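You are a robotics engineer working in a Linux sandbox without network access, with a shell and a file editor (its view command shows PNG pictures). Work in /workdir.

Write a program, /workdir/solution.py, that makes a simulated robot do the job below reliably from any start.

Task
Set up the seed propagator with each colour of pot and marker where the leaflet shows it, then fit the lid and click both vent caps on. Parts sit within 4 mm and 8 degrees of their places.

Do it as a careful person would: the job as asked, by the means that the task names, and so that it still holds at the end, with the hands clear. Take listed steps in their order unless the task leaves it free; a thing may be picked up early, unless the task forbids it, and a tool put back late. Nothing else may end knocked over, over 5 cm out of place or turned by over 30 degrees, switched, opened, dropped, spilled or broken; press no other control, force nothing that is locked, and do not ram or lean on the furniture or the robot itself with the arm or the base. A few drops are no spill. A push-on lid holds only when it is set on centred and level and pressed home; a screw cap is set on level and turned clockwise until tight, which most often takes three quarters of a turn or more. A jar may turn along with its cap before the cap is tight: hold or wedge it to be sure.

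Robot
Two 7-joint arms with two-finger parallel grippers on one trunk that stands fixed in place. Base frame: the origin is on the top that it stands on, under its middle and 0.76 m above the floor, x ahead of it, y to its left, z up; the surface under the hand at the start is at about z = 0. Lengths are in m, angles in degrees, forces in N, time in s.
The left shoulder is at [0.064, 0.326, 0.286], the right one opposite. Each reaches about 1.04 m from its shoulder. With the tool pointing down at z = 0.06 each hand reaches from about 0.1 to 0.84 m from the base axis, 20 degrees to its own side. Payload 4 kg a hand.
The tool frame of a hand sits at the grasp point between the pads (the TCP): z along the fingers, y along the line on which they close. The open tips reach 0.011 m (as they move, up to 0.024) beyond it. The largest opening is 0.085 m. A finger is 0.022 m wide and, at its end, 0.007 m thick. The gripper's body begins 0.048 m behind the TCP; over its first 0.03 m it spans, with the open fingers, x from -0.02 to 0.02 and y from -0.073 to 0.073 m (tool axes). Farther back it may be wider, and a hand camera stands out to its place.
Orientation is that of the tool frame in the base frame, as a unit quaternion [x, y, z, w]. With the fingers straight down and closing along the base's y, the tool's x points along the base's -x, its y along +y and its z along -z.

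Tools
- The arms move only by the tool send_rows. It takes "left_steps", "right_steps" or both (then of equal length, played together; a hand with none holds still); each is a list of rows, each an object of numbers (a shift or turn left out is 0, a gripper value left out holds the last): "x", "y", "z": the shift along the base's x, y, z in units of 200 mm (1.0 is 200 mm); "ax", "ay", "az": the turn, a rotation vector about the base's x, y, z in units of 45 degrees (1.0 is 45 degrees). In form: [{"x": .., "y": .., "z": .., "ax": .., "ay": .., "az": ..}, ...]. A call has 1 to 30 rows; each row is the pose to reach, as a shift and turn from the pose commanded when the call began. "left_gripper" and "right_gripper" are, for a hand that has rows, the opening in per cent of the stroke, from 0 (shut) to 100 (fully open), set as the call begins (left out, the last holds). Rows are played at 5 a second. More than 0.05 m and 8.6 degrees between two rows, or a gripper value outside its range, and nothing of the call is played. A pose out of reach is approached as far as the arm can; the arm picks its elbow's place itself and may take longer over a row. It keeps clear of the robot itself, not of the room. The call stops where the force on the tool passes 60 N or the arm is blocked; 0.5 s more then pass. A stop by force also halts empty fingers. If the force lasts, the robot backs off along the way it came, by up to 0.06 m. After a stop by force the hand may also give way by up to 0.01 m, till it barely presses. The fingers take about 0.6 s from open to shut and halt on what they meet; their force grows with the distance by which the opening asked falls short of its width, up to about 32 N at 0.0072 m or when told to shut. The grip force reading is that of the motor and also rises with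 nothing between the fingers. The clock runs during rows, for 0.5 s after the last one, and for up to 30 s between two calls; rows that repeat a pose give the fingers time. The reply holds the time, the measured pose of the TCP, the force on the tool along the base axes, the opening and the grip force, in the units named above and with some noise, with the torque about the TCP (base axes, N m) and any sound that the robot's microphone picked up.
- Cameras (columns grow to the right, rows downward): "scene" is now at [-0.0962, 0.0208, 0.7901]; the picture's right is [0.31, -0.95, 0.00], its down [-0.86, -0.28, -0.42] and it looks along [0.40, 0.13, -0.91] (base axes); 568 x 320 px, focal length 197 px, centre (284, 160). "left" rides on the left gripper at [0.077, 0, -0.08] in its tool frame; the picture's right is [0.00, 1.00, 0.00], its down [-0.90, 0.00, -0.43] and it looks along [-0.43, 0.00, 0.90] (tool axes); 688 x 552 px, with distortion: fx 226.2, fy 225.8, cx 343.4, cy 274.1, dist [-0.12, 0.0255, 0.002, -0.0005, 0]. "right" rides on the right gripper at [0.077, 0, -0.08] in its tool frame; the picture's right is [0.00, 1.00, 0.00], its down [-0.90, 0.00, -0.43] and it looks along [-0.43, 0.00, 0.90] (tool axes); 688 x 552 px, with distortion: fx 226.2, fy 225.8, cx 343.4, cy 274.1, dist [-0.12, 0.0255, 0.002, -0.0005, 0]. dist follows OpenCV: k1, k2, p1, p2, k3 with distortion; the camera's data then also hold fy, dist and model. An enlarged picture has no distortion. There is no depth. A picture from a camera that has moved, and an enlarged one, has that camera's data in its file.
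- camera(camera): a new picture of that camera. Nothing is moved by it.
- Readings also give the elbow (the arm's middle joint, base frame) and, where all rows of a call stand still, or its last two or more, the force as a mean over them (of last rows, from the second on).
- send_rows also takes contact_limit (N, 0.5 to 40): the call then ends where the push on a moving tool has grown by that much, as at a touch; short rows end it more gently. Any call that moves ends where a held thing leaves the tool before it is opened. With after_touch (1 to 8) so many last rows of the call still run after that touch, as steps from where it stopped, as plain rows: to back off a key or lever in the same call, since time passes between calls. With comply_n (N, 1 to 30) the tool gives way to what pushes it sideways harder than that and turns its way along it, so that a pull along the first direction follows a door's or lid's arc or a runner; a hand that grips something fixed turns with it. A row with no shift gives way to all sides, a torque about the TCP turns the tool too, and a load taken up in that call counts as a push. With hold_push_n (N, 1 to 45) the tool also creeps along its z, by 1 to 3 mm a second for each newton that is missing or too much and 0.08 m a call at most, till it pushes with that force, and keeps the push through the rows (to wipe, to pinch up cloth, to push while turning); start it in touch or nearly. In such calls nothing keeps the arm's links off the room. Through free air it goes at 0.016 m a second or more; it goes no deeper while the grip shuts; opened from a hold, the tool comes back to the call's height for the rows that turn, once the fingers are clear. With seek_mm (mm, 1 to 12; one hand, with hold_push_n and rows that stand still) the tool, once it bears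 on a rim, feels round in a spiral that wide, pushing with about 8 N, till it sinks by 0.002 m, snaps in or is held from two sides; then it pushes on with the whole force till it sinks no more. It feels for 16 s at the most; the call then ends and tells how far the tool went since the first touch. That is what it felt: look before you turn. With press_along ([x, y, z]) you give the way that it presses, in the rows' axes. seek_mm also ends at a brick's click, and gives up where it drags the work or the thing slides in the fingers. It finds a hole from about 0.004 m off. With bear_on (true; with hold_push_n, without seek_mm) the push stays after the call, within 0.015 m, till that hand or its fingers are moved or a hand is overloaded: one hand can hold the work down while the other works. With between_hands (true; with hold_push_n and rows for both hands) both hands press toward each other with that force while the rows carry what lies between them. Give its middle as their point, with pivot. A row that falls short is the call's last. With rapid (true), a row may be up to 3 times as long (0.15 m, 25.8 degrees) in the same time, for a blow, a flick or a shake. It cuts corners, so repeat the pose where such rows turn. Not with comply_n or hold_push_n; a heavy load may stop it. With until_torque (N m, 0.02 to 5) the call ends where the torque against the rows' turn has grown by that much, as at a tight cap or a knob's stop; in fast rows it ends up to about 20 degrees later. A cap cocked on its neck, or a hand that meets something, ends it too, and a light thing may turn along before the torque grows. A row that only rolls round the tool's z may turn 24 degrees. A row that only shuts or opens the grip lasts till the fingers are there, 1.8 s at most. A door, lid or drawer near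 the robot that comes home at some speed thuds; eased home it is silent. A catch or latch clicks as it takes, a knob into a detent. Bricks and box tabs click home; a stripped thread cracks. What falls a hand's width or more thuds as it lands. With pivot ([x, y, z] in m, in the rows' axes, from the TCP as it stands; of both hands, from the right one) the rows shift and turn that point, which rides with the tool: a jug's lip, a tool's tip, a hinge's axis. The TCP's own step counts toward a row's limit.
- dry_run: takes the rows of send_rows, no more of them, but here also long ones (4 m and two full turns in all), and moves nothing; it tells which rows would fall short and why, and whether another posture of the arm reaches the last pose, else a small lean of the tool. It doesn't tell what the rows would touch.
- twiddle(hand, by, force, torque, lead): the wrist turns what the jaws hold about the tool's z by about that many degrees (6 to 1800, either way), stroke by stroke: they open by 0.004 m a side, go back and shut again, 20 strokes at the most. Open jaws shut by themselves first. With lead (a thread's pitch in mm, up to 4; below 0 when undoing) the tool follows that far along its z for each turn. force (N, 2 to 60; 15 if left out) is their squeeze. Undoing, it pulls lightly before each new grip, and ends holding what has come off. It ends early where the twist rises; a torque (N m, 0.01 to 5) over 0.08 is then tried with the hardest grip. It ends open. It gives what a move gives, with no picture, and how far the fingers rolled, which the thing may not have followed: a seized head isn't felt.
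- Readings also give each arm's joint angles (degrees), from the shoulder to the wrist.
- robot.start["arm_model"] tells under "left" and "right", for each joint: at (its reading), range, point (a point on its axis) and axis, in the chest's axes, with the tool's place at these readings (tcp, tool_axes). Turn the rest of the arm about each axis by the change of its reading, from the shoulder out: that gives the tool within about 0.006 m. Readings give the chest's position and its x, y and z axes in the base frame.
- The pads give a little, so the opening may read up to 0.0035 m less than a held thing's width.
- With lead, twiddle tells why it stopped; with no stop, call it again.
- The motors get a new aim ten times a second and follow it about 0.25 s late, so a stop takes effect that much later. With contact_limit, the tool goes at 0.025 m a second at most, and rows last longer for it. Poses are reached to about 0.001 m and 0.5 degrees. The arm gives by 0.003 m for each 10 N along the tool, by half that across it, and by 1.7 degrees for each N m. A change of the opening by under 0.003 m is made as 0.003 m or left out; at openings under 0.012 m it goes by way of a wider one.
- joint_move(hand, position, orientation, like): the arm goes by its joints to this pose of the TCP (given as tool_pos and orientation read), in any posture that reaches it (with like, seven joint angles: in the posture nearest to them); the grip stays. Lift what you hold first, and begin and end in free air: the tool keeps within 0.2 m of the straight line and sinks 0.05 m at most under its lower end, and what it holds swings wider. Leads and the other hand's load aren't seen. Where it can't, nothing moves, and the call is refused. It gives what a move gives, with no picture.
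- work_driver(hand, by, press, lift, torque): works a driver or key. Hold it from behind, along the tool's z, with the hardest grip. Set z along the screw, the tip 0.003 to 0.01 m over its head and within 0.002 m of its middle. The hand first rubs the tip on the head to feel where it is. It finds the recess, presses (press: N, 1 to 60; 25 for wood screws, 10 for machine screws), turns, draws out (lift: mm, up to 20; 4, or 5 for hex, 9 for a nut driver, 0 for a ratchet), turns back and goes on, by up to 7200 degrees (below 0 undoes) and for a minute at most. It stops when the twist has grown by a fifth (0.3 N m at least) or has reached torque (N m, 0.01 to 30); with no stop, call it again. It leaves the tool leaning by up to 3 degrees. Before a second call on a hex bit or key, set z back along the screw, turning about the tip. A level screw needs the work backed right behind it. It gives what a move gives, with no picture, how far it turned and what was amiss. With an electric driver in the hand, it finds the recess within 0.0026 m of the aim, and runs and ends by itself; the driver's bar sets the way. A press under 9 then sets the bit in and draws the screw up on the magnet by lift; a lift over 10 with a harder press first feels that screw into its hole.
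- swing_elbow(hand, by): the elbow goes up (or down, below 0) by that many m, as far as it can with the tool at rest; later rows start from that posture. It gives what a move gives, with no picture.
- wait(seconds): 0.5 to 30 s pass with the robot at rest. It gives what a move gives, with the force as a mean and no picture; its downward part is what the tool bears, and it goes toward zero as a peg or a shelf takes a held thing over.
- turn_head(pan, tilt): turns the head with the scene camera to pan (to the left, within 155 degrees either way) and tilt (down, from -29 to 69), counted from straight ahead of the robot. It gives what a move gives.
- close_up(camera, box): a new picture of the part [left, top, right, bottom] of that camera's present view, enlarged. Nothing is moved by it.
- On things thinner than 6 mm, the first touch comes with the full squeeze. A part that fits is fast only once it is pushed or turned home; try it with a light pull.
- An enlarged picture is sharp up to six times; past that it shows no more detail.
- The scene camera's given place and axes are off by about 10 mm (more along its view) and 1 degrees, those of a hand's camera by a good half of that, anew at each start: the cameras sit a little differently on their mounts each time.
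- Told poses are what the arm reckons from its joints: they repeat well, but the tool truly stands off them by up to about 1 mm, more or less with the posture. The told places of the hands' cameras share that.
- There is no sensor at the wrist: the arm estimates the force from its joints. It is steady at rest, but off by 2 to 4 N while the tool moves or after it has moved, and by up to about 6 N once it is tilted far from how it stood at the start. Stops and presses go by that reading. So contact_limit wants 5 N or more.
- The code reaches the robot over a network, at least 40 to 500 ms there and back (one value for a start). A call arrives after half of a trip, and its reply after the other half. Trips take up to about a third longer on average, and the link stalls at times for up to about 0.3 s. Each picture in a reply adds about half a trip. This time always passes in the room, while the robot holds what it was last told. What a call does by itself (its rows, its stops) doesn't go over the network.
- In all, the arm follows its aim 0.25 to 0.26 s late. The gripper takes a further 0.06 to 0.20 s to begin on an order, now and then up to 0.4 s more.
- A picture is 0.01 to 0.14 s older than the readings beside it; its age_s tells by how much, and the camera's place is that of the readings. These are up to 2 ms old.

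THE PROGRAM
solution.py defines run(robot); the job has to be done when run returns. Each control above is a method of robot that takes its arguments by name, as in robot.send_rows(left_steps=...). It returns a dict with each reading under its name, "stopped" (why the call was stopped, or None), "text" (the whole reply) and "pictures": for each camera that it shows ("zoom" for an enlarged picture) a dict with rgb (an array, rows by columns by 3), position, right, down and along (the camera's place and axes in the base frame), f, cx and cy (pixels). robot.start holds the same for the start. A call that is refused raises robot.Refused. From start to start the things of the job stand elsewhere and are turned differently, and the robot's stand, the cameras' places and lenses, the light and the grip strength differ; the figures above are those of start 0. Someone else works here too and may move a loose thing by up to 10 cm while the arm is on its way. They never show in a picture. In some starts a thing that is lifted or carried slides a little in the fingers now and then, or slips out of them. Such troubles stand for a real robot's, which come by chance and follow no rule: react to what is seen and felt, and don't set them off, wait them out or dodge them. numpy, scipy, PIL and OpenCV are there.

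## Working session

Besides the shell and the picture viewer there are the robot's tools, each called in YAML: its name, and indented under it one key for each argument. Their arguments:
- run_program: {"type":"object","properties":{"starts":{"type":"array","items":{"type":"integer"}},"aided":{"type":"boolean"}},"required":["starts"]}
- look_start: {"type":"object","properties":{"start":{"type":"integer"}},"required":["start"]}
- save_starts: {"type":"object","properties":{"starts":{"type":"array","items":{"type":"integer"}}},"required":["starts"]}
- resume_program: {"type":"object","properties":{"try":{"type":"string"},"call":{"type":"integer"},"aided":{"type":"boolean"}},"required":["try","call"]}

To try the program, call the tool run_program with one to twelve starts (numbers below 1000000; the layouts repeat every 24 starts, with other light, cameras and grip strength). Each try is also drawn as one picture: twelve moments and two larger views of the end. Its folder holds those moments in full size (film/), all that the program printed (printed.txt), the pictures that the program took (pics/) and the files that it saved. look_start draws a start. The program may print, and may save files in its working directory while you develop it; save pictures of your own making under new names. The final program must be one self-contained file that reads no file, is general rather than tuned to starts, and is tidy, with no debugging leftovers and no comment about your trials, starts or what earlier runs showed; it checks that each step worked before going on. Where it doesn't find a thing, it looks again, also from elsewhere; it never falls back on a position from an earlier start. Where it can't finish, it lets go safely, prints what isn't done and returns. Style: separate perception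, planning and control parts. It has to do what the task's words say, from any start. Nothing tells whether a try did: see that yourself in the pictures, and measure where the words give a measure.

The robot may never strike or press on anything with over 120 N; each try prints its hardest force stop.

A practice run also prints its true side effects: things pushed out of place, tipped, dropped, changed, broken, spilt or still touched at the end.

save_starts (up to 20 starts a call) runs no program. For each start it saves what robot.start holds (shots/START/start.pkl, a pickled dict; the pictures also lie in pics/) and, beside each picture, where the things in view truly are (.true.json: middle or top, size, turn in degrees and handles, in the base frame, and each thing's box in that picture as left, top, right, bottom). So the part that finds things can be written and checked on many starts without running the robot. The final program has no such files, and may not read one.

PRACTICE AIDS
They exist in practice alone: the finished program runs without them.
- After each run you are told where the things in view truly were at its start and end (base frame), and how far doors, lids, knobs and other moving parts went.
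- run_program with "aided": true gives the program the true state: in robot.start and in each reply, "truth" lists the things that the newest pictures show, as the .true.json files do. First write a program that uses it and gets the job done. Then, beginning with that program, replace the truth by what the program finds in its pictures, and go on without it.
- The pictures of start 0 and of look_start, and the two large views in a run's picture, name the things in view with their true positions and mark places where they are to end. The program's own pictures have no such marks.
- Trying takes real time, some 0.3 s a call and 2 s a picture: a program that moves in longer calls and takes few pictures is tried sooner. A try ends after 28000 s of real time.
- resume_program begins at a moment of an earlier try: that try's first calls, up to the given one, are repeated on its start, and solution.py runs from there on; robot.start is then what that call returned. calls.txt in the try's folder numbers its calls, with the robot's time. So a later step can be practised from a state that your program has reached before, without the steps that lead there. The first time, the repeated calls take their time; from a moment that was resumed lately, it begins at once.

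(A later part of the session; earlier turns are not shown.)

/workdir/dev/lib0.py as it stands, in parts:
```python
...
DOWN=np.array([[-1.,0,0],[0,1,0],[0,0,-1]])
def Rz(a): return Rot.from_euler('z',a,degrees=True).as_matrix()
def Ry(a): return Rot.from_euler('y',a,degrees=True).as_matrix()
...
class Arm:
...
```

View /tmp/a.png

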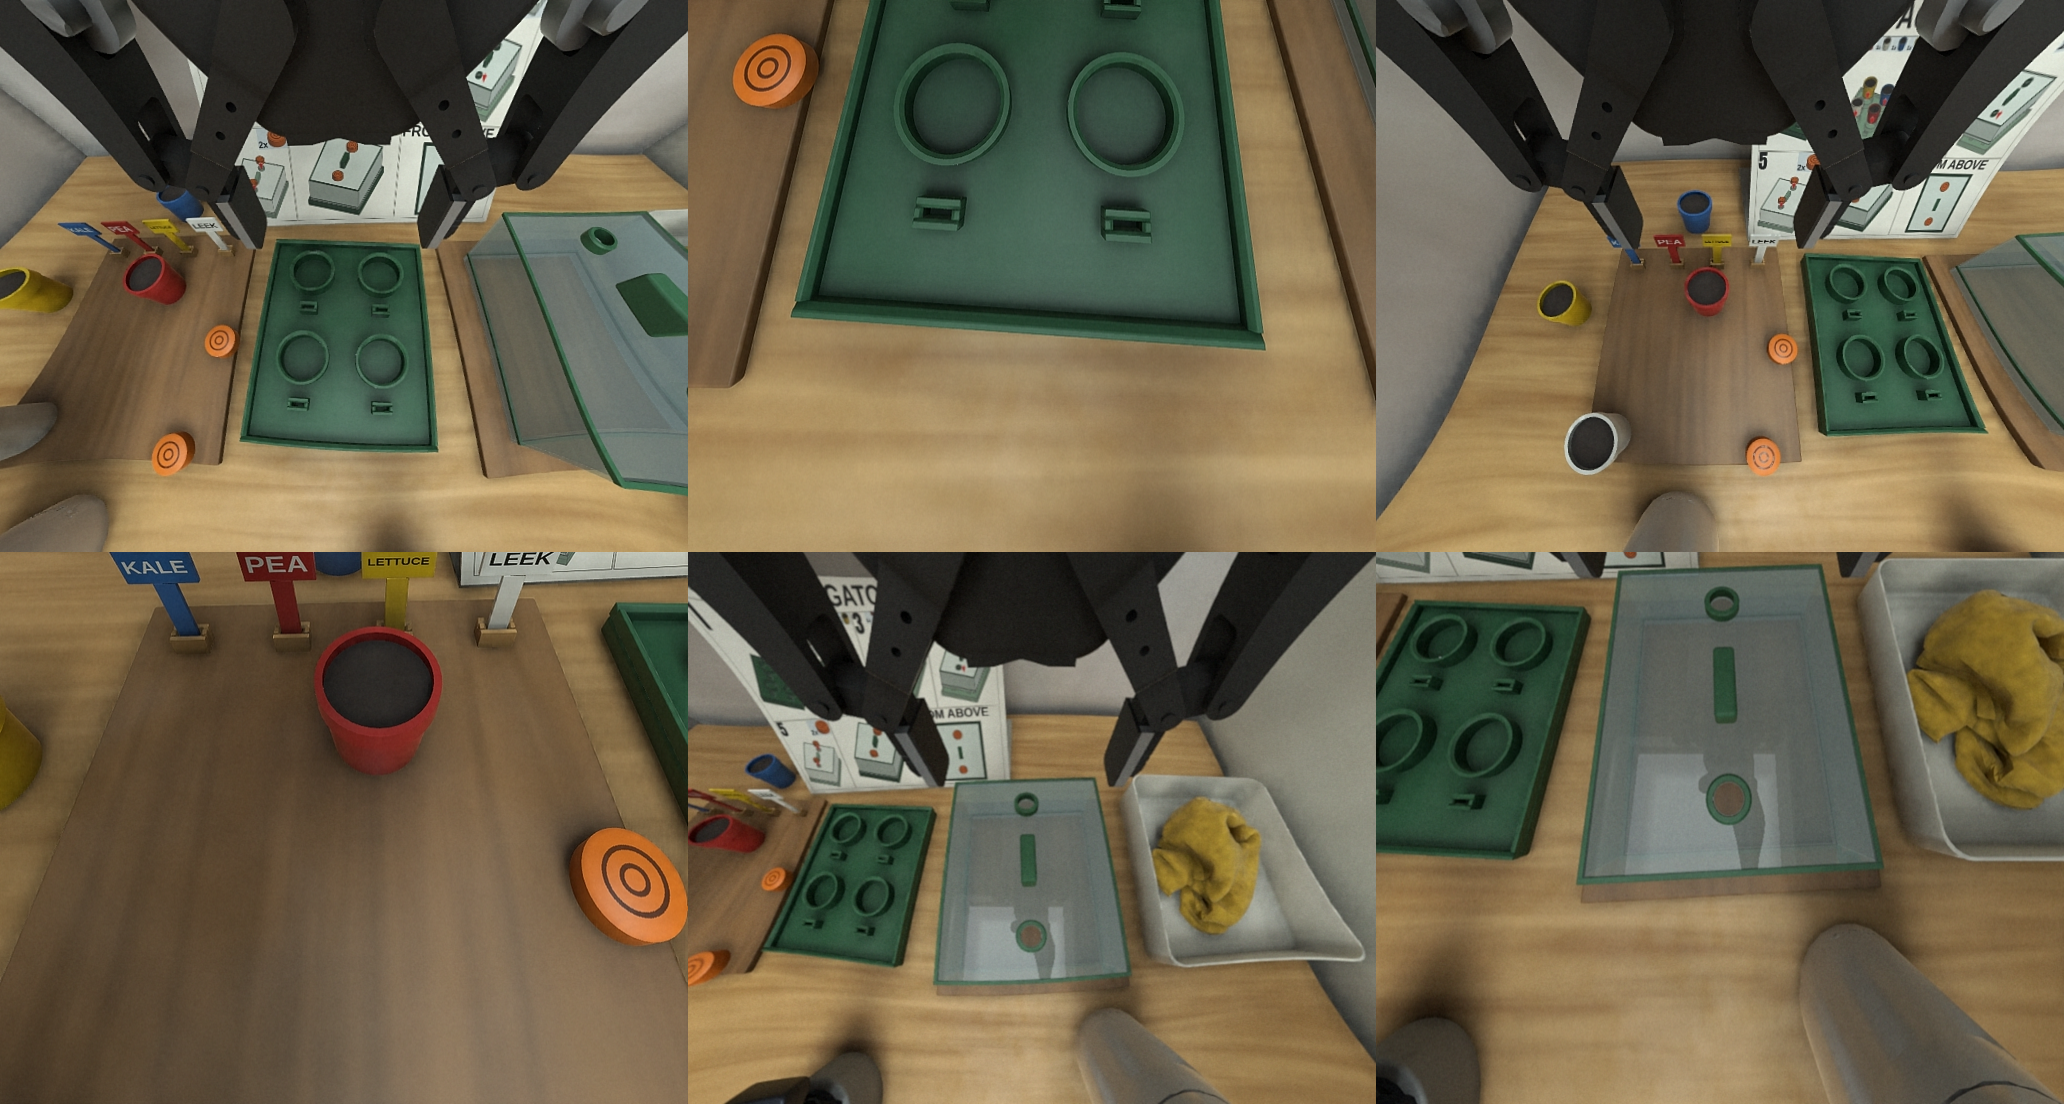

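```bash
cd /workdir; cat > /tmp/k.py <<'E'
import pickle,numpy as np
from scipy.spatial.transform import Rotation as Rot
np.set_printoptions(precision=4,suppress=True,linewidth=200)
def fk(m,q):
    R=np.eye(3);t=np.zeros(3);pts=[];axs=[]
    for i in range(7):
        a=np.array(m['axis'][i]);a=a/np.linalg.norm(a);p=np.array(m['point'][i])
        pts.append(R@p+t);axs.append(R@a)
        Ri=Rot.from_rotvec(a*np.radians(q[i]-m['at'][i])).as_matrix()
        t=R@(p-Ri@p)+t;R=R@Ri
    return R@np.array(m['tcp'])+t,R@np.array(m['tool_axes']).T,np.array(pts),np.array(axs)
for s in range(24):
    d=pickle.load(open(f'shots/{s}/start.pkl','rb'))
    print(s,d['left_joint angles'],d['left_elbow'],d['right_joint angles'],d['right_elbow'])
for s in (0,1):
  d=pickle.load(open(f'shots/{s}/start.pkl','rb'))
  for h in('left','right'):
    print(*fk(d['arm_model'][h],np.zeros(7)),sep='\n')
d=pickle.load(open('shots/0/start.pkl','rb'))
for r in pickle.load(open('runs/004_start0/out.pkl','rb'))[:1]:
    print(r.keys())
print(fk(d['arm_model']['left'],[175.1, -53.3, 96.7, 125.5, 93.9, 81.0, 58.5])[0]+d['chest position'],[0.4596, 0.0799, 0.1602])
print(fk(d['arm_model']['left'],[127.3, -58.9, 60.7, 145.0, 66.5, 82.4, 81.7])[0]+d['chest position'],[0.3341, 0.3049, 0.1593])
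print(fk(d['arm_model']['left'],[128.3, -56.8, 55.7, 126.4, 44.5, 92.5, 94.0])[2]+d['chest position'])
E
python3 /tmp/k.py
```

```text
0 [133.1, -50.4, 80.0, 98.8, 49.4, 92.0, 123.8] [0.2871, 0.5561, 0.5589] [8.2, 22.4, -32.3, 81.3, 12.0, 79.8, 139.4] [0.2159, -0.314, 0.6761]
1 [-3.9, 21.3, -44.3, 84.1, 14.9, 80.5, 139.0] [0.2082, 0.347, 0.679] [-43.9, 30.7, -81.2, 84.0, 30.3, 90.6, 144.4] [0.2029, -0.4828, 0.6509]
2 [-13.3, 21.7, 27.7, 87.8, -10.4, 72.9, -137.6] [0.213, 0.3721, 0.6761] [50.8, 23.3, 3.0, 70.2, -1.2, 86.4, 132.0] [0.1703, -0.2039, 0.6718]
3 [-57.6, 32.2, -89.8, 93.6, 32.3, 86.8, 145.9] [0.1671, 0.5209, 0.645] [42.3, 17.1, -1.6, 79.3, 0.4, 83.5, 136.0] [0.155, -0.2512, 0.6881]
4 [134.4, -41.1, 74.4, 100.5, 39.3, 92.1, 116.9] [0.2581, 0.517, 0.607] [9.4, 23.6, -30.8, 85.2, 12.4, 74.4, 138.6] [0.2241, -0.309, 0.6729]
5 [32.4, 8.3, 63.9, 99.7, -7.7, 76.7, -147.0] [0.1209, 0.302, 0.701] [47.3, 23.2, 0.2, 84.3, -0.1, 72.5, 132.9] [0.176, -0.2118, 0.6732]
6 [9.7, 24.5, -29.4, 89.2, 12.6, 69.5, 138.6] [0.23, 0.3069, 0.67] [-46.7, 36.4, -87.5, 90.4, 36.3, 88.2, 138.5] [0.2189, -0.516, 0.6281]
7 [-19.5, 22.0, -39.6, 92.7, 14.7, 70.6, 157.1] [0.2028, 0.388, 0.677] [13.5, 26.8, -28.4, 86.3, 13.1, 70.2, 136.2] [0.2431, -0.293, 0.663]
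8 [-3.1, 12.4, -30.0, 90.5, 6.3, 78.8, 152.5] [0.1467, 0.341, 0.6972] [-29.5, 29.8, -67.0, 80.8, 27.3, 86.9, 143.9] [0.2329, -0.4379, 0.6538]
9 [37.7, 17.1, 65.8, 100.2, -16.3, 73.2, -148.1] [0.168, 0.258, 0.686] [47.8, 21.5, 0.9, 72.2, -0.4, 86.3, 132.7] [0.167, -0.2191, 0.6769]
10 [-31.8, 10.4, -55.7, 95.0, 8.8, 79.2, 154.9] [0.1161, 0.3741, 0.701] [0.2, 23.3, -38.2, 92.7, 15.2, 69.3, 138.6] [0.2228, -0.336, 0.6739]
11 [-2.2, 11.0, -24.9, 98.5, 4.9, 71.6, 156.2] [0.137, 0.339, 0.699] [24.9, 10.6, -15.3, 87.8, 2.8, 82.1, 139.7] [0.1309, -0.303, 0.6999]
12 [17.8, 23.7, -24.5, 70.4, 9.6, 87.9, 139.1] [0.2211, 0.2851, 0.6719] [-44.4, 37.6, -86.3, 91.2, 37.6, 86.8, 136.6] [0.232, -0.5151, 0.6231]
13 [-44.1, 31.0, -92.1, 97.3, 31.2, 84.7, 128.6] [0.203, 0.4859, 0.6501] [1.4, 20.8, -36.5, 86.6, 12.5, 76.7, 140.9] [0.206, -0.3332, 0.6811]
14 [40.4, 18.0, -4.9, 81.1, 1.5, 81.0, 134.7] [0.1619, 0.25, 0.6859] [35.6, 29.1, 70.8, 84.3, -27.5, 85.8, -145.2] [0.2359, -0.216, 0.651]
15 [32.5, 18.4, 62.2, 90.4, -16.5, 81.0, -148.9] [0.1822, 0.263, 0.683] [44.1, 21.3, -1.8, 86.7, 0.7, 72.0, 134.0] [0.173, -0.2281, 0.6781]
16 [63.6, 17.4, 91.3, 102.0, -17.5, 79.0, -148.5] [0.1291, 0.2171, 0.6852] [47.3, 24.5, -1.1, 83.2, 0.5, 72.2, 131.5] [0.182, -0.2051, 0.6689]
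17 [137.6, -48.8, 83.0, 94.7, 48.4, 92.2, 124.3] [0.2979, 0.533, 0.568] [20.8, 22.6, -18.5, 72.3, 7.0, 86.1, 141.5] [0.2118, -0.2781, 0.675]
18 [-42.4, 31.5, -91.9, 96.0, 31.6, 85.8, 127.7] [0.2102, 0.4831, 0.648] [3.4, 21.8, -37.0, 83.0, 13.1, 79.5, 139.2] [0.2128, -0.328, 0.678]
19 [5.0, 17.2, -29.4, 80.3, 8.3, 84.6, 145.9] [0.1811, 0.326, 0.6891] [-29.4, 22.0, -71.5, 87.4, 20.8, 85.6, 137.7] [0.1881, -0.4131, 0.6778]
20 [3.9, 23.6, -34.0, 92.8, 14.0, 67.8, 139.0] [0.2258, 0.3252, 0.673] [-52.5, 39.1, -93.4, 94.7, 39.2, 88.4, 136.9] [0.209, -0.544, 0.616]
21 [-41.9, 29.1, -67.6, 98.9, 28.4, 71.3, 147.3] [0.2021, 0.47, 0.6571] [44.1, 17.8, 0.1, 79.8, 0.0, 82.4, 136.0] [0.156, -0.245, 0.687]
22 [-9.5, 15.4, -41.5, 88.4, 10.3, 80.0, 147.3] [0.165, 0.3549, 0.6931] [7.1, 23.2, -32.5, 87.0, 12.7, 73.3, 138.9] [0.2221, -0.316, 0.674]
23 [-5.9, 14.1, -32.7, 98.1, 8.0, 70.2, 151.3] [0.1581, 0.347, 0.6949] [-5.4, 19.7, -43.2, 86.1, 13.6, 79.6, 141.4] [0.1959, -0.3499, 0.6839]
[0.06   0.3286 1.0447]
[[-1.      0.      0.    ]
 [-0.     -1.     -0.0003]
 [ 0.     -0.0003  1.    ]]
[[ 0.06    0.33   -0.1283]
 [ 0.06    0.3354  0.    ]
 [ 0.0601  0.3418  0.2104]
 [ 0.06    0.3355  0.4208]
 [ 0.06    0.3291  0.6293]
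 [ 0.06    0.3288  0.7352]
 [ 0.06    0.3286  0.9027]]
[[ 0.      0.     -1.    ]
 [ 0.0001  1.      0.    ]
 [-0.     -0.      1.    ]
 [-0.      1.      0.0001]
 [ 0.     -0.0001  1.    ]
 [ 0.0001  1.      0.0002]
 [ 0.     -0.0003  1.    ]]
[ 0.0602 -0.3286  1.0446]
[[-1. -0.  0.]
 [ 0. -1.  0.]
 [ 0.  0.  1.]]
[[ 0.06   -0.33   -0.1283]
 [ 0.06   -0.3354 -0.    ]
 [ 0.06   -0.3417  0.2104]
 [ 0.06   -0.3354  0.4208]
 [ 0.0601 -0.329   0.6292]
 [ 0.0601 -0.3288  0.7351]
 [ 0.0601 -0.3286  0.9025]]
[[ 0.      0.      1.    ]
 [ 0.0001  1.      0.    ]
 [-0.      0.     -1.    ]
 [-0.      1.     -0.    ]
 [-0.      0.     -1.    ]
 [ 0.      1.      0.    ]
 [-0.     -0.     -1.    ]]
[0.06   0.3287 1.0447]
[[-1.      0.0002 -0.    ]
 [-0.0002 -1.     -0.    ]
 [-0.     -0.      1.    ]]
[[ 0.06    0.33   -0.1283]
 [ 0.06    0.3354  0.    ]
 [ 0.06    0.3417  0.2104]
 [ 0.0599  0.3353  0.4208]
 [ 0.06    0.329   0.6293]
 [ 0.06    0.3289  0.7352]
 [ 0.06    0.3287  0.9026]]
[[ 0.      0.     -1.    ]
 [-0.0001  1.      0.    ]
 [ 0.     -0.      1.    ]
 [-0.0001  1.     -0.    ]
 [ 0.      0.0001  1.    ]
 [-0.0002  1.     -0.0001]
 [-0.     -0.      1.    ]]
[ 0.06   -0.3286  1.0446]
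[[-1. -0.  0.]
 [ 0. -1.  0.]
 [ 0.  0.  1.]]
[[ 0.06   -0.33   -0.1283]
 [ 0.06   -0.3354 -0.    ]
 [ 0.06   -0.3418  0.2104]
 [ 0.06   -0.3354  0.4207]
 [ 0.06   -0.3291  0.6292]
 [ 0.06   -0.3289  0.7351]
 [ 0.06   -0.3287  0.9025]]
[[ 0.      0.      1.    ]
 [ 0.0001  1.      0.    ]
 [ 0.     -0.     -1.    ]
 [ 0.      1.     -0.    ]
 [-0.      0.     -1.    ]
 [-0.      1.     -0.    ]
 [-0.     -0.     -1.    ]]
dict_keys(['stopped', 'text', 'taken', 'truth', 'pictures'])
[0.4595 0.0805 0.1599] [0.4596, 0.0799, 0.1602]
[0.3338 0.3046 0.1594] [0.3341, 0.3049, 0.1593]
[[0.0601 0.3301 0.1576]
 [0.0643 0.3267 0.2859]
 [0.1785 0.4609 0.4012]
 [0.283  0.5991 0.5207]
 [0.2909 0.3913 0.5365]
 [0.2971 0.2857 0.5423]
 [0.299  0.284  0.3748]]
```

```bash
cd /workdir; cat >> dev/lib0.py <<'E'
def rodr(a,t):
    K=np.array([[0,-a[2],a[1]],[a[2],0,-a[0]],[-a[1],a[0],0]])
    return np.eye(3)+np.sin(t)*K+(1-np.cos(t))*K@K
class Kin:
    def __init__(s,robot,hand):
        m=robot.start['arm_model'][hand]; s.m=m; s.c=np.array(robot.start['chest position']); s.sg=-1 if hand=='left' else 1
        s.lim=np.array(m['range'])
    def fk(s,q):
        m=s.m;R=np.eye(3);t=s.c.copy();pts=[];axs=[]
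        for i in range(7):
            a=np.array(m['axis'][i]);a=a/np.linalg.norm(a);p=np.array(m['point'][i])
            pts.append(R@p+t);axs.append(R@a)
            Ri=rodr(a,np.radians(q[i]-m['at'][i]))
            t=R@(p-Ri@p)+t;R=R@Ri
        return R@np.array(m['tcp'])+t,R@np.array(m['tool_axes']).T,np.array(pts),np.array(axs)
    def ik(s,p,R):
        p=np.array(p);w=p-0.3095*R[:,2]-(s.c+np.array(s.m['point'][0]))
        az=np.degrees(np.arctan2(w[1],w[0]))
        best=None
        for j7 in(-120,0,120):
            q=np.array([s.sg*az,25,0,100,0,55,j7],float)
            for _ in range(60):
                t,Rr,P,A=s.fk(q)
                e=np.r_[p-t,Rot.from_matrix(R@Rr.T).as_rotvec()]
                J=np.vstack([np.cross(A,t-P).T,A.T]);J[:,2]=0
                dq=np.degrees(J.T@np.linalg.solve(J@J.T+1e-5*np.eye(6),e))
                q+=dq*min(1,15/max(1e-9,np.abs(dq).max()))
                if np.abs(e).max()<1e-6:break
            q=(q+180)%360-180
            if np.abs(e).max()<1e-4 and (q>s.lim[:,0]).all() and (q<s.lim[:,1]).all(): return q
        print('no ik',p,np.round(q))
def jm(A,K,p,R):
    q=K.ik(p,R)
    if q is None: return None
    try:
        r=A.r.joint_move(hand=A.h,position=[float(v) for v in p],orientation=[float(v) for v in Rot.from_matrix(R).as_quat()],like=[float(v) for v in q])
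    except A.r.Refused as e:
        print('REFUSED',A.h,p,np.round(q),e); return None
    h=A.h
    print(h,'jm',np.round(p,4),np.round(q,1),'->',r[h+'_tool_pos'],r['stopped'],'F',r[h+'_ft_force'],'J',r[h+'_joint angles'],r['clock'], 'aerr',np.round(Rot.from_matrix(Rot.from_quat(r[h+'_orientation']).as_matrix()@R.T).as_rotvec(degrees=True),2))
    if r['stopped']:
        A.p=np.array(r[h+'_tool_pos']);A.R=Rot.from_quat(r[h+'_orientation']).as_matrix()
    else: A.p=np.array(p,float);A.R=R
    return r
E
cat dev/lib0.py > solution.py; cat >> solution.py <<'E'
def run(robot):
    L=Arm(robot,'left');R=Arm(robot,'right');KL=Kin(robot,'left');KR=Kin(robot,'right')
    out=[]
    def snap(c,box=None):
        r=robot.camera(camera=c) if box is None else robot.close_up(camera=c,box=box)
        out.append(r); return r
    r=jm(R,KR,[0.36,-0.30,0.32],Rz(20)@DOWN); print(r['text'])
    jm(L,KL,[0.36,0.30,0.32],Rz(-20)@DOWN)
    snap('left')
    snap('scene')
    # the hands look at each other
    jm(L,KL,[0.32,0.12,0.25],Rz(-90)@Ry(-45)@DOWN)
    jm(R,KR,[0.32,-0.14,0.12+0.1],Rz(0+20)@DOWN)
    snap('left')
    jm(R,KR,[0.32,-0.14,0.12+0.1],Rz(90)@DOWN)
    snap('left')
    jm(R,KR,[0.36,-0.30,0.32],Rz(20)@DOWN)
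    jm(L,KL,[0.36,0.05,0.25],Ry(-55)@DOWN)
    snap('left')
    snap('left',[170,0,520,280])
    jm(L,KL,[0.36,0.25,0.35],Ry(-75)@DOWN)
    snap('left')
    jm(L,KL,[0.36,0.30,0.35],Rz(70)@Ry(-25)@DOWN)
    snap('left')
    pickle.dump(out,open('out.pkl','wb'))
E
```

```text
(no output)
```

run_program:
  starts: [0]
  aided: true

```text
start 0: the program ran to its end; ended at 85 s after 16 calls; force stops 0; side effects: none; picture: runs/005_start0/film.png
truly, at the start (base frame, m): propagator base middle [0.284, 0.05, 0.017], turned -93.0 degrees; yellow seed pot middle [0.326, 0.499, 0.027], turned 79.0 degrees; lettuce plant marker middle [0.4, 0.284, 0.05], turned -90.0 degrees; blue seed pot middle [0.492, 0.32, 0.027], turned -71.0 degrees; kale plant marker middle [0.4, 0.408, 0.05], turned -90.0 degrees; white seed pot middle [0.167, 0.412, 0.037], turned -88.0 degrees; leek plant marker middle [0.4, 0.222, 0.05], turned -90.0 degrees; red seed pot middle [0.34, 0.297, 0.037], turned 35.0 degrees; pea plant marker middle [0.4, 0.346, 0.05], turned -90.0 degrees; propagator lid middle [0.276, -0.226, 0.074], turned -88.0 degrees; vent cap middle [0.147, 0.233, 0.018], turned -15.0 degrees; vent cap middle [0.269, 0.199, 0.018], turned 114.0 degrees; marigold drawer middle [0.603, 0.291, 0.376], slid to 0.0 (shut 0.0, open 0.1); sorrel drawer middle [0.603, 0.005, 0.376], slid to 0.0 (shut 0.0, open 0.1); cosmos drawer middle [0.603, 0.434, 0.376], slid to 0.0 (shut 0.0, open 0.1); fennel drawer middle [0.603, 0.148, 0.376], slid to 0.0 (shut 0.0, open 0.1)
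truly, at the end (base frame, m): propagator base middle [0.284, 0.05, 0.017], turned -93.0 degrees; yellow seed pot middle [0.326, 0.499, 0.027], turned 79.0 degrees; lettuce plant marker middle [0.4, 0.284, 0.05], turned -90.0 degrees; blue seed pot middle [0.492, 0.32, 0.027], turned -71.0 degrees; kale plant marker middle [0.4, 0.408, 0.05], turned -90.0 degrees; white seed pot middle [0.167, 0.412, 0.037], turned -88.0 degrees; leek plant marker middle [0.4, 0.222, 0.05], turned -90.0 degrees; red seed pot middle [0.34, 0.297, 0.037], turned 35.0 degrees; pea plant marker middle [0.4, 0.346, 0.05], turned -90.0 degrees; propagator lid middle [0.276, -0.226, 0.074], turned -88.0 degrees; vent cap middle [0.147, 0.233, 0.018], turned -15.0 degrees; vent cap middle [0.269, 0.199, 0.018], turned 114.0 degrees; marigold drawer middle [0.603, 0.291, 0.376], slid to 0.0 (shut 0.0, open 0.1); cosmos drawer middle [0.603, 0.434, 0.376], slid to 0.0 (shut 0.0, open 0.1); fennel drawer middle [0.603, 0.148, 0.376], slid to 0.0 (shut 0.0, open 0.1); lid board middle [0.276, -0.226, 0.005], turned -88.0 degrees
truly, parts that move: marigold drawer slides from 0 (shut) to 100 (open) mm: 0 at the start, 0 to 0 on the way, 0 at the end; sorrel drawer slides from 0 (shut) to 100 (open) mm: 0 at the start, 0 to 0 on the way, 0 at the end; cosmos drawer slides from 0 (shut) to 100 (open) mm: 0 at the start, 0 to 0 on the way, 0 at the end; fennel drawer slides from 0 (shut) to 100 (open) mm: 0 at the start, 0 to 0 on the way, 0 at the end
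right jm [ 0.36 -0.3   0.32] [   5.4   -0.5    0.   104.7    0.    75.8 -165.4] -> [0.3601, -0.3003, 0.32] None F [-1.7, -0.4, 0.0] J [8.1, -0.6, 2.6, 104.8, 0.1, 75.7, -165.6] 16.0 aerr [ 0.02 -0.11 -0.08]
clock: 16.0
left_tool_pos: [0.4574, 0.2931, 0.2651]
left_orientation: [0.0, 1.0, 0.0, 0.0]
left_ft_force: [0.0, 0.0, -0.1]
left_moment: [0.0, -0.03, -0.01]
left_grip_width: 0.0851
left_finger_force: 0.0
left_joint angles: [133.1, -50.4, 80.0, 98.8, 49.4, 92.0, 123.8]
left_elbow: [0.2871, 0.5561, 0.5589]
right_tool_pos: [0.3601, -0.3003, 0.32]
right_orientation: [-0.173, 0.985, 0.0, 0.001]
right_ft_force: [-1.7, -0.4, 0.0]
right_moment: [-0.16, -0.1, -0.03]
right_grip_width: 0.0851
right_finger_force: 0.1
right_joint angles: [8.1, -0.6, 2.6, 104.8, 0.1, 75.7, -165.6]
right_elbow: [0.0569, -0.3358, 0.707]
chest position: [0.0001, 0.0001, 0.2859]
chest axes: [[1.0, 0.0, 0.0], [0.0, 1.0, 0.0], [0.0, 0.0, 1.0]]
head pan, tilt: [18.0, 65.0]
left jm [0.36 0.3  0.32] [   5.5   -0.5    0.   104.7    0.    75.8 -165.5] -> [0.3597, 0.3, 0.3205] None F [-0.2, -0.7, 0.5] J [18.6, -0.9, 12.8, 105.0, 0.4, 75.9, -166.0] 31.3 aerr [0.25 0.07 0.08]
left jm [0.32 0.12 0.25] [ -2.2   7.    0.  131.4 -55.3  59.3 -50.6] -> [0.3203, 0.1202, 0.2495] None F [0.9, -0.2, 0.4] J [1.6, 7.1, 4.3, 131.3, -55.4, 60.0, -50.2] 38.1 aerr [ 0.03  0.19 -0.17]
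right jm [ 0.32 -0.14  0.22] [ 35.9   8.1   0.  115.3   0.   56.6 164.1] -> [0.3195, -0.1403, 0.22] None F [-0.8, 0.8, 0.6] J [34.0, 8.0, -2.1, 115.3, 0.3, 56.5, 163.7] 55.3 aerr [ 0.13 -0.09 -0.08]
right jm [ 0.32 -0.14  0.22] [  35.9    8.1    0.   115.3    0.    56.6 -125.9] -> [0.3198, -0.1399, 0.2197] None F [-0.8, 1.0, -0.8] J [37.9, 8.2, 2.2, 115.1, -0.3, 56.8, -125.3] 70.7 aerr [-0.24  0.08  0.32]
right jm [ 0.36 -0.3   0.32] [   5.4   -0.5    0.   104.7    0.    75.8 -165.4] -> [0.3597, -0.3001, 0.3202] None F [-0.8, 1.8, -1.0] J [18.0, -0.7, 12.6, 104.9, 0.0, 76.0, -165.3] 73.6 aerr [0.21 0.15 0.04]
left jm [0.36 0.05 0.25] [ 80.4  15.6   0.  131.4  76.2  56.3  40.2] -> [0.3598, 0.0498, 0.2502] None F [-0.4, -0.1, -1.3] J [78.0, 15.8, -3.0, 131.1, 76.2, 57.4, 40.1] 81.2 aerr [ 0.05 -0.03  0.15]
no ik [0.36 0.25 0.35] [ 89. -12.   0. 160.  83.  77.  33.]
left jm [0.36 0.3  0.35] [ 30.7  -1.    0.  105.   24.8  81.8  74.4] -> [0.3599, 0.3002, 0.3498] None F [0.3, 1.2, 1.2] J [43.5, -1.5, 12.6, 105.4, 25.1, 81.8, 74.3] 85.0 aerr [-0.11 -0.03 -0.13]
```

```bash
cd /workdir; cat > dev/sheet.py <<'E'
import sys,cv2,numpy as np,glob
def sheet(files,out='/tmp/a.png',cols=3,w=600,rot=True):
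    ims=[]
    for f in files:
        im=cv2.imread(f) if isinstance(f,str) else f
        if rot and isinstance(f,str) and 'scene' not in f and 'film' not in f: im=cv2.rotate(im,cv2.ROTATE_180)
        h=int(w*0.8)
        s=min(w/im.shape[1],h/im.shape[0])
        im=cv2.resize(im,None,fx=s,fy=s,interpolation=cv2.INTER_AREA if s<1 else cv2.INTER_CUBIC)
        c=np.zeros((h,w,3),np.uint8);c[:im.shape[0],:im.shape[1]]=im[:h,:w]
        if isinstance(f,str): cv2.putText(c,f.split('/')[-1],(3,14),0,0.5,(255,0,255),1)
        ims.append(c)
    while len(ims)%cols: ims.append(ims[0]*0)
    cv2.imwrite(out,np.vstack([np.hstack(ims[i:i+cols]) for i in range(0,len(ims),cols)]))
if __name__=='__main__':
    sheet(sys.argv[3:],cols=int(sys.argv[1]),w=int(sys.argv[2]))
E
python3 dev/sheet.py 3 660 $(ls runs/005_start0/pics/*.png | grep -v 000_ | grep -v scene)
```

```text
(no output)
```

View /tmp/a.png

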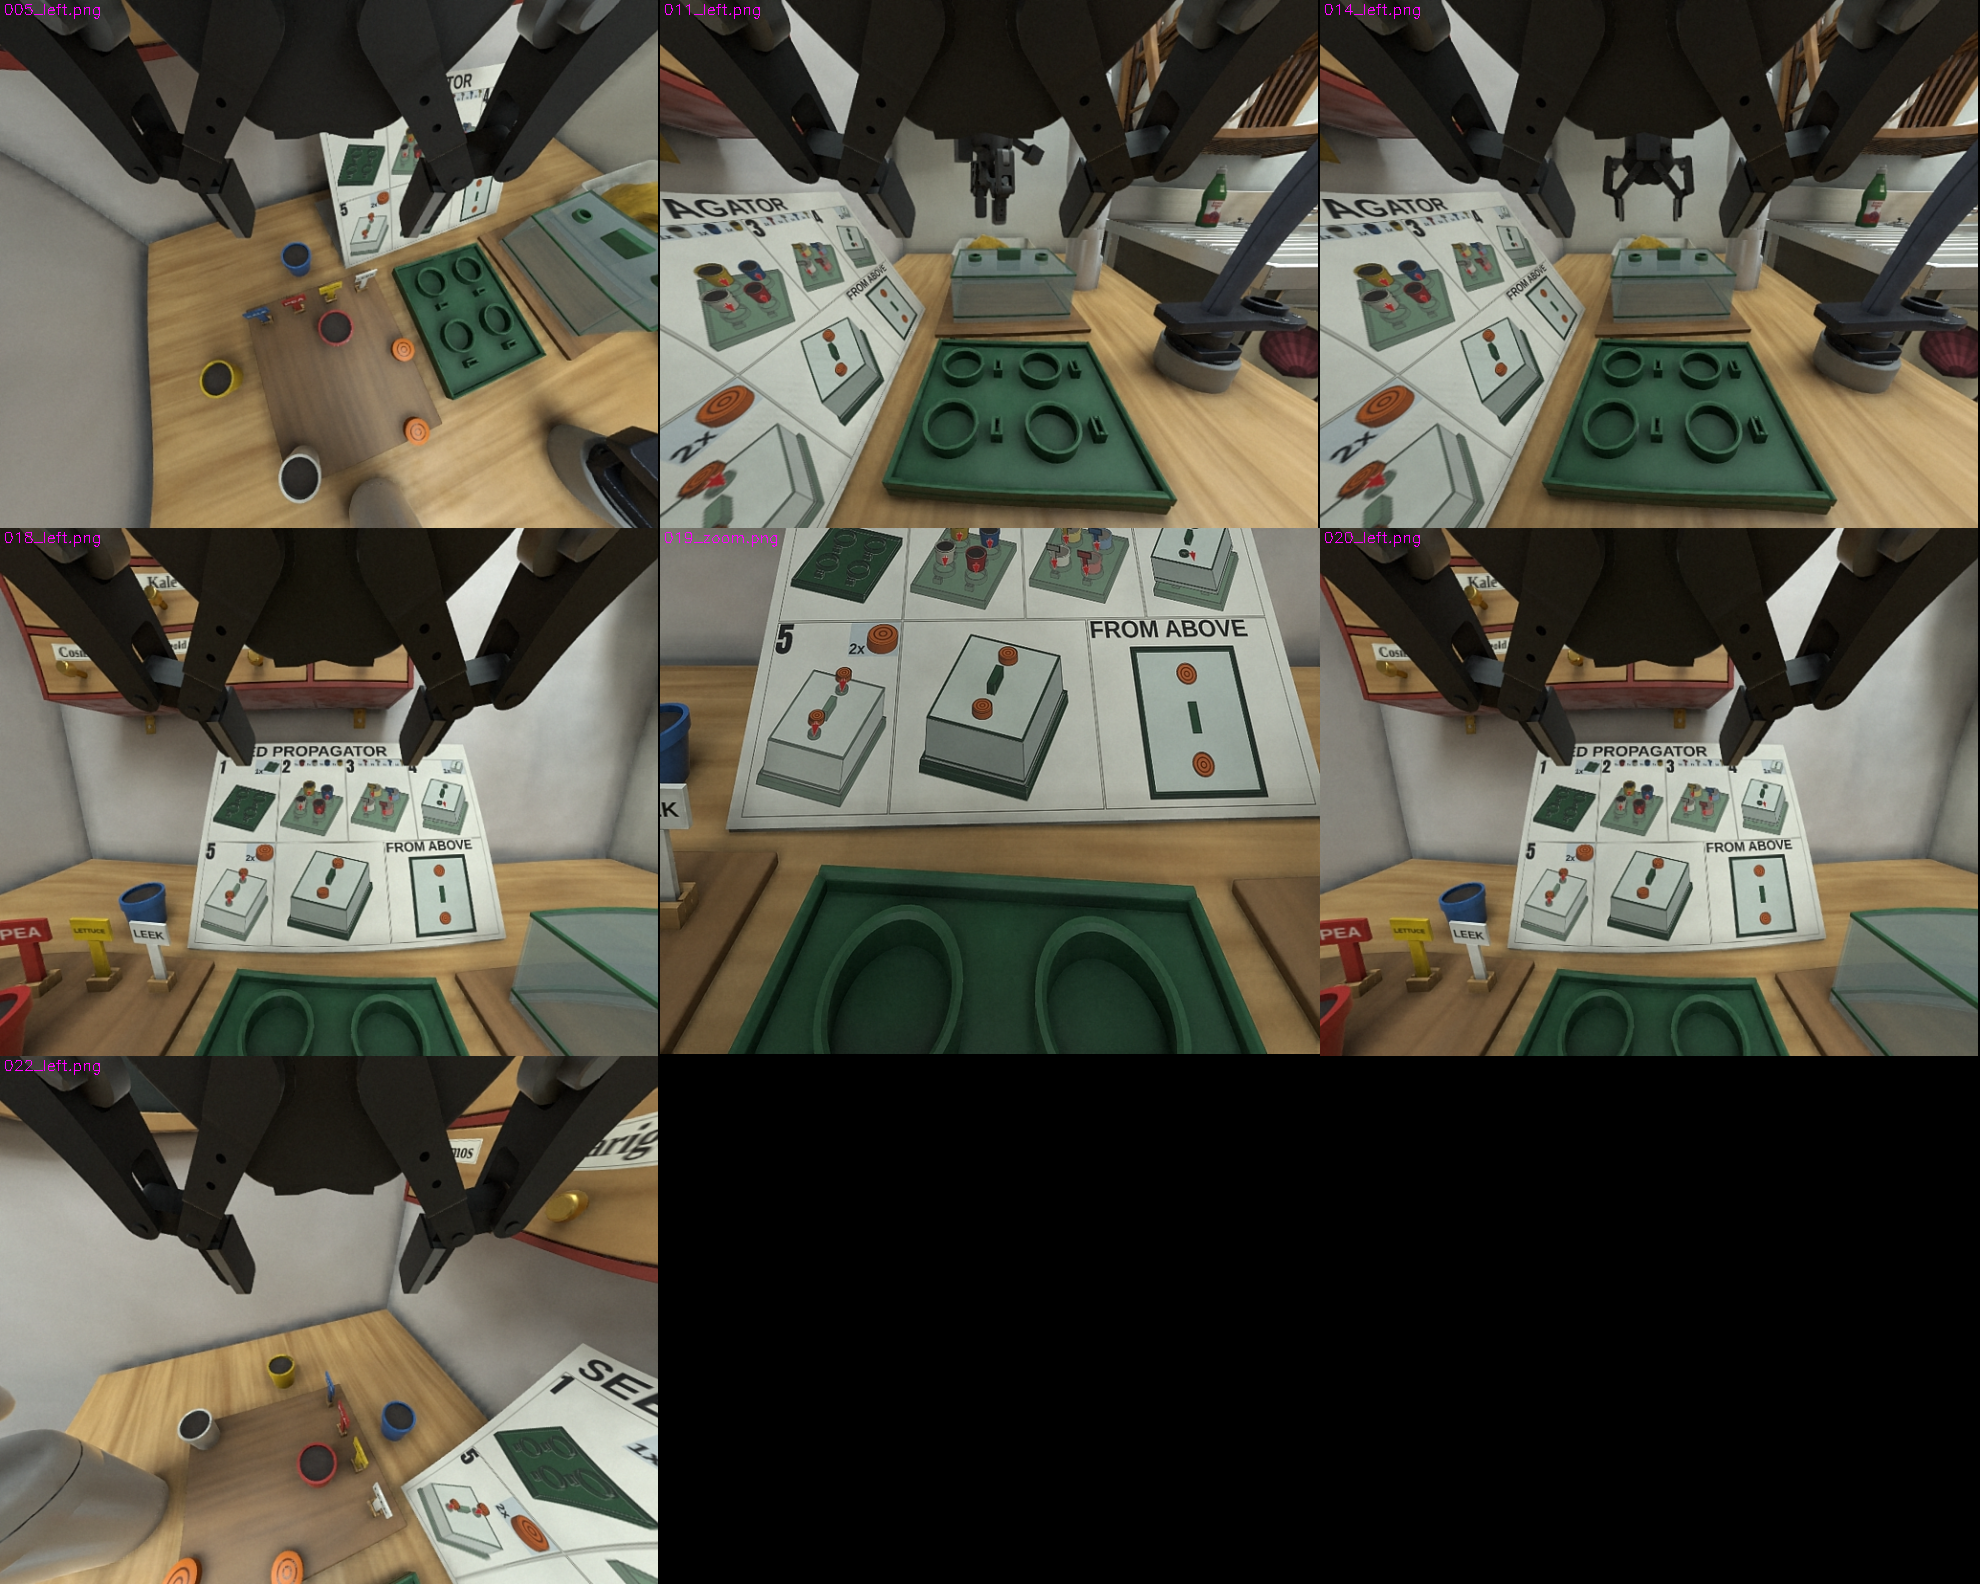

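```bash
cd /workdir; cat dev/lib0.py > solution.py; cat >> solution.py <<'E'
import cv2
def proj(pic,P):
    d=np.array(P)-pic['position'];X=np.stack([d@pic['right'],d@pic['down'],d@pic['along']],-1)
    K=np.array([[pic['f'],0,pic['cx']],[0,pic.get('fy',pic['f']),pic['cy']],[0,0,1]])
    return cv2.projectPoints(X.reshape(-1,3),np.zeros(3),np.zeros(3),K,np.array(pic['dist']))[0][:,0]
def run(robot):
    L=Arm(robot,'left');R=Arm(robot,'right');KL=Kin(robot,'left');KR=Kin(robot,'right')
    out=[]
    def snap(c,box=None):
        r=robot.camera(camera=c) if box is None else robot.close_up(camera=c,box=box)
        out.append(r); return r
    tr=robot.start['truth']
    print(type(tr), list(tr)[:3] if isinstance(tr,dict) else '')
    th=tr['things'] if isinstance(tr,dict) and 'things' in tr else tr
    b=[t for t in th if t['name']=='propagator base'][0]['centre']
    jm(R,KR,[0.33,-0.27,0.36],Rz(150)@DOWN)
    snap('right')
    jm(L,KL,[0.32,b[1]+0.28,0.36],Rz(-90)@DOWN)
    snap('left')
    jm(L,KL,[0.30,b[1]+0.25,0.36],Rz(180)@DOWN)
    snap('left')
    jm(L,KL,[0.36,b[1],0.25],Ry(-55)@DOWN)
    pic=snap('left')['pictures']['left']
    uv=proj(pic,[[0.59,b[1]-0.15,0.2],[0.59,b[1]+0.15,0.2],[0.55,b[1]-0.15,0.12],[0.55,b[1]+0.15,0.12]])
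    snap('left',[int(uv[:,0].min()),int(uv[:,1].min())-20,int(uv[:,0].max()),int(uv[:,1].max())+20])
    pickle.dump(out,open('out.pkl','wb'))
E
sed -i "s/^    print(h,'jm'/    if r['stopped']: print(h,'jm'/" solution.py
```

```text
(no output)
```

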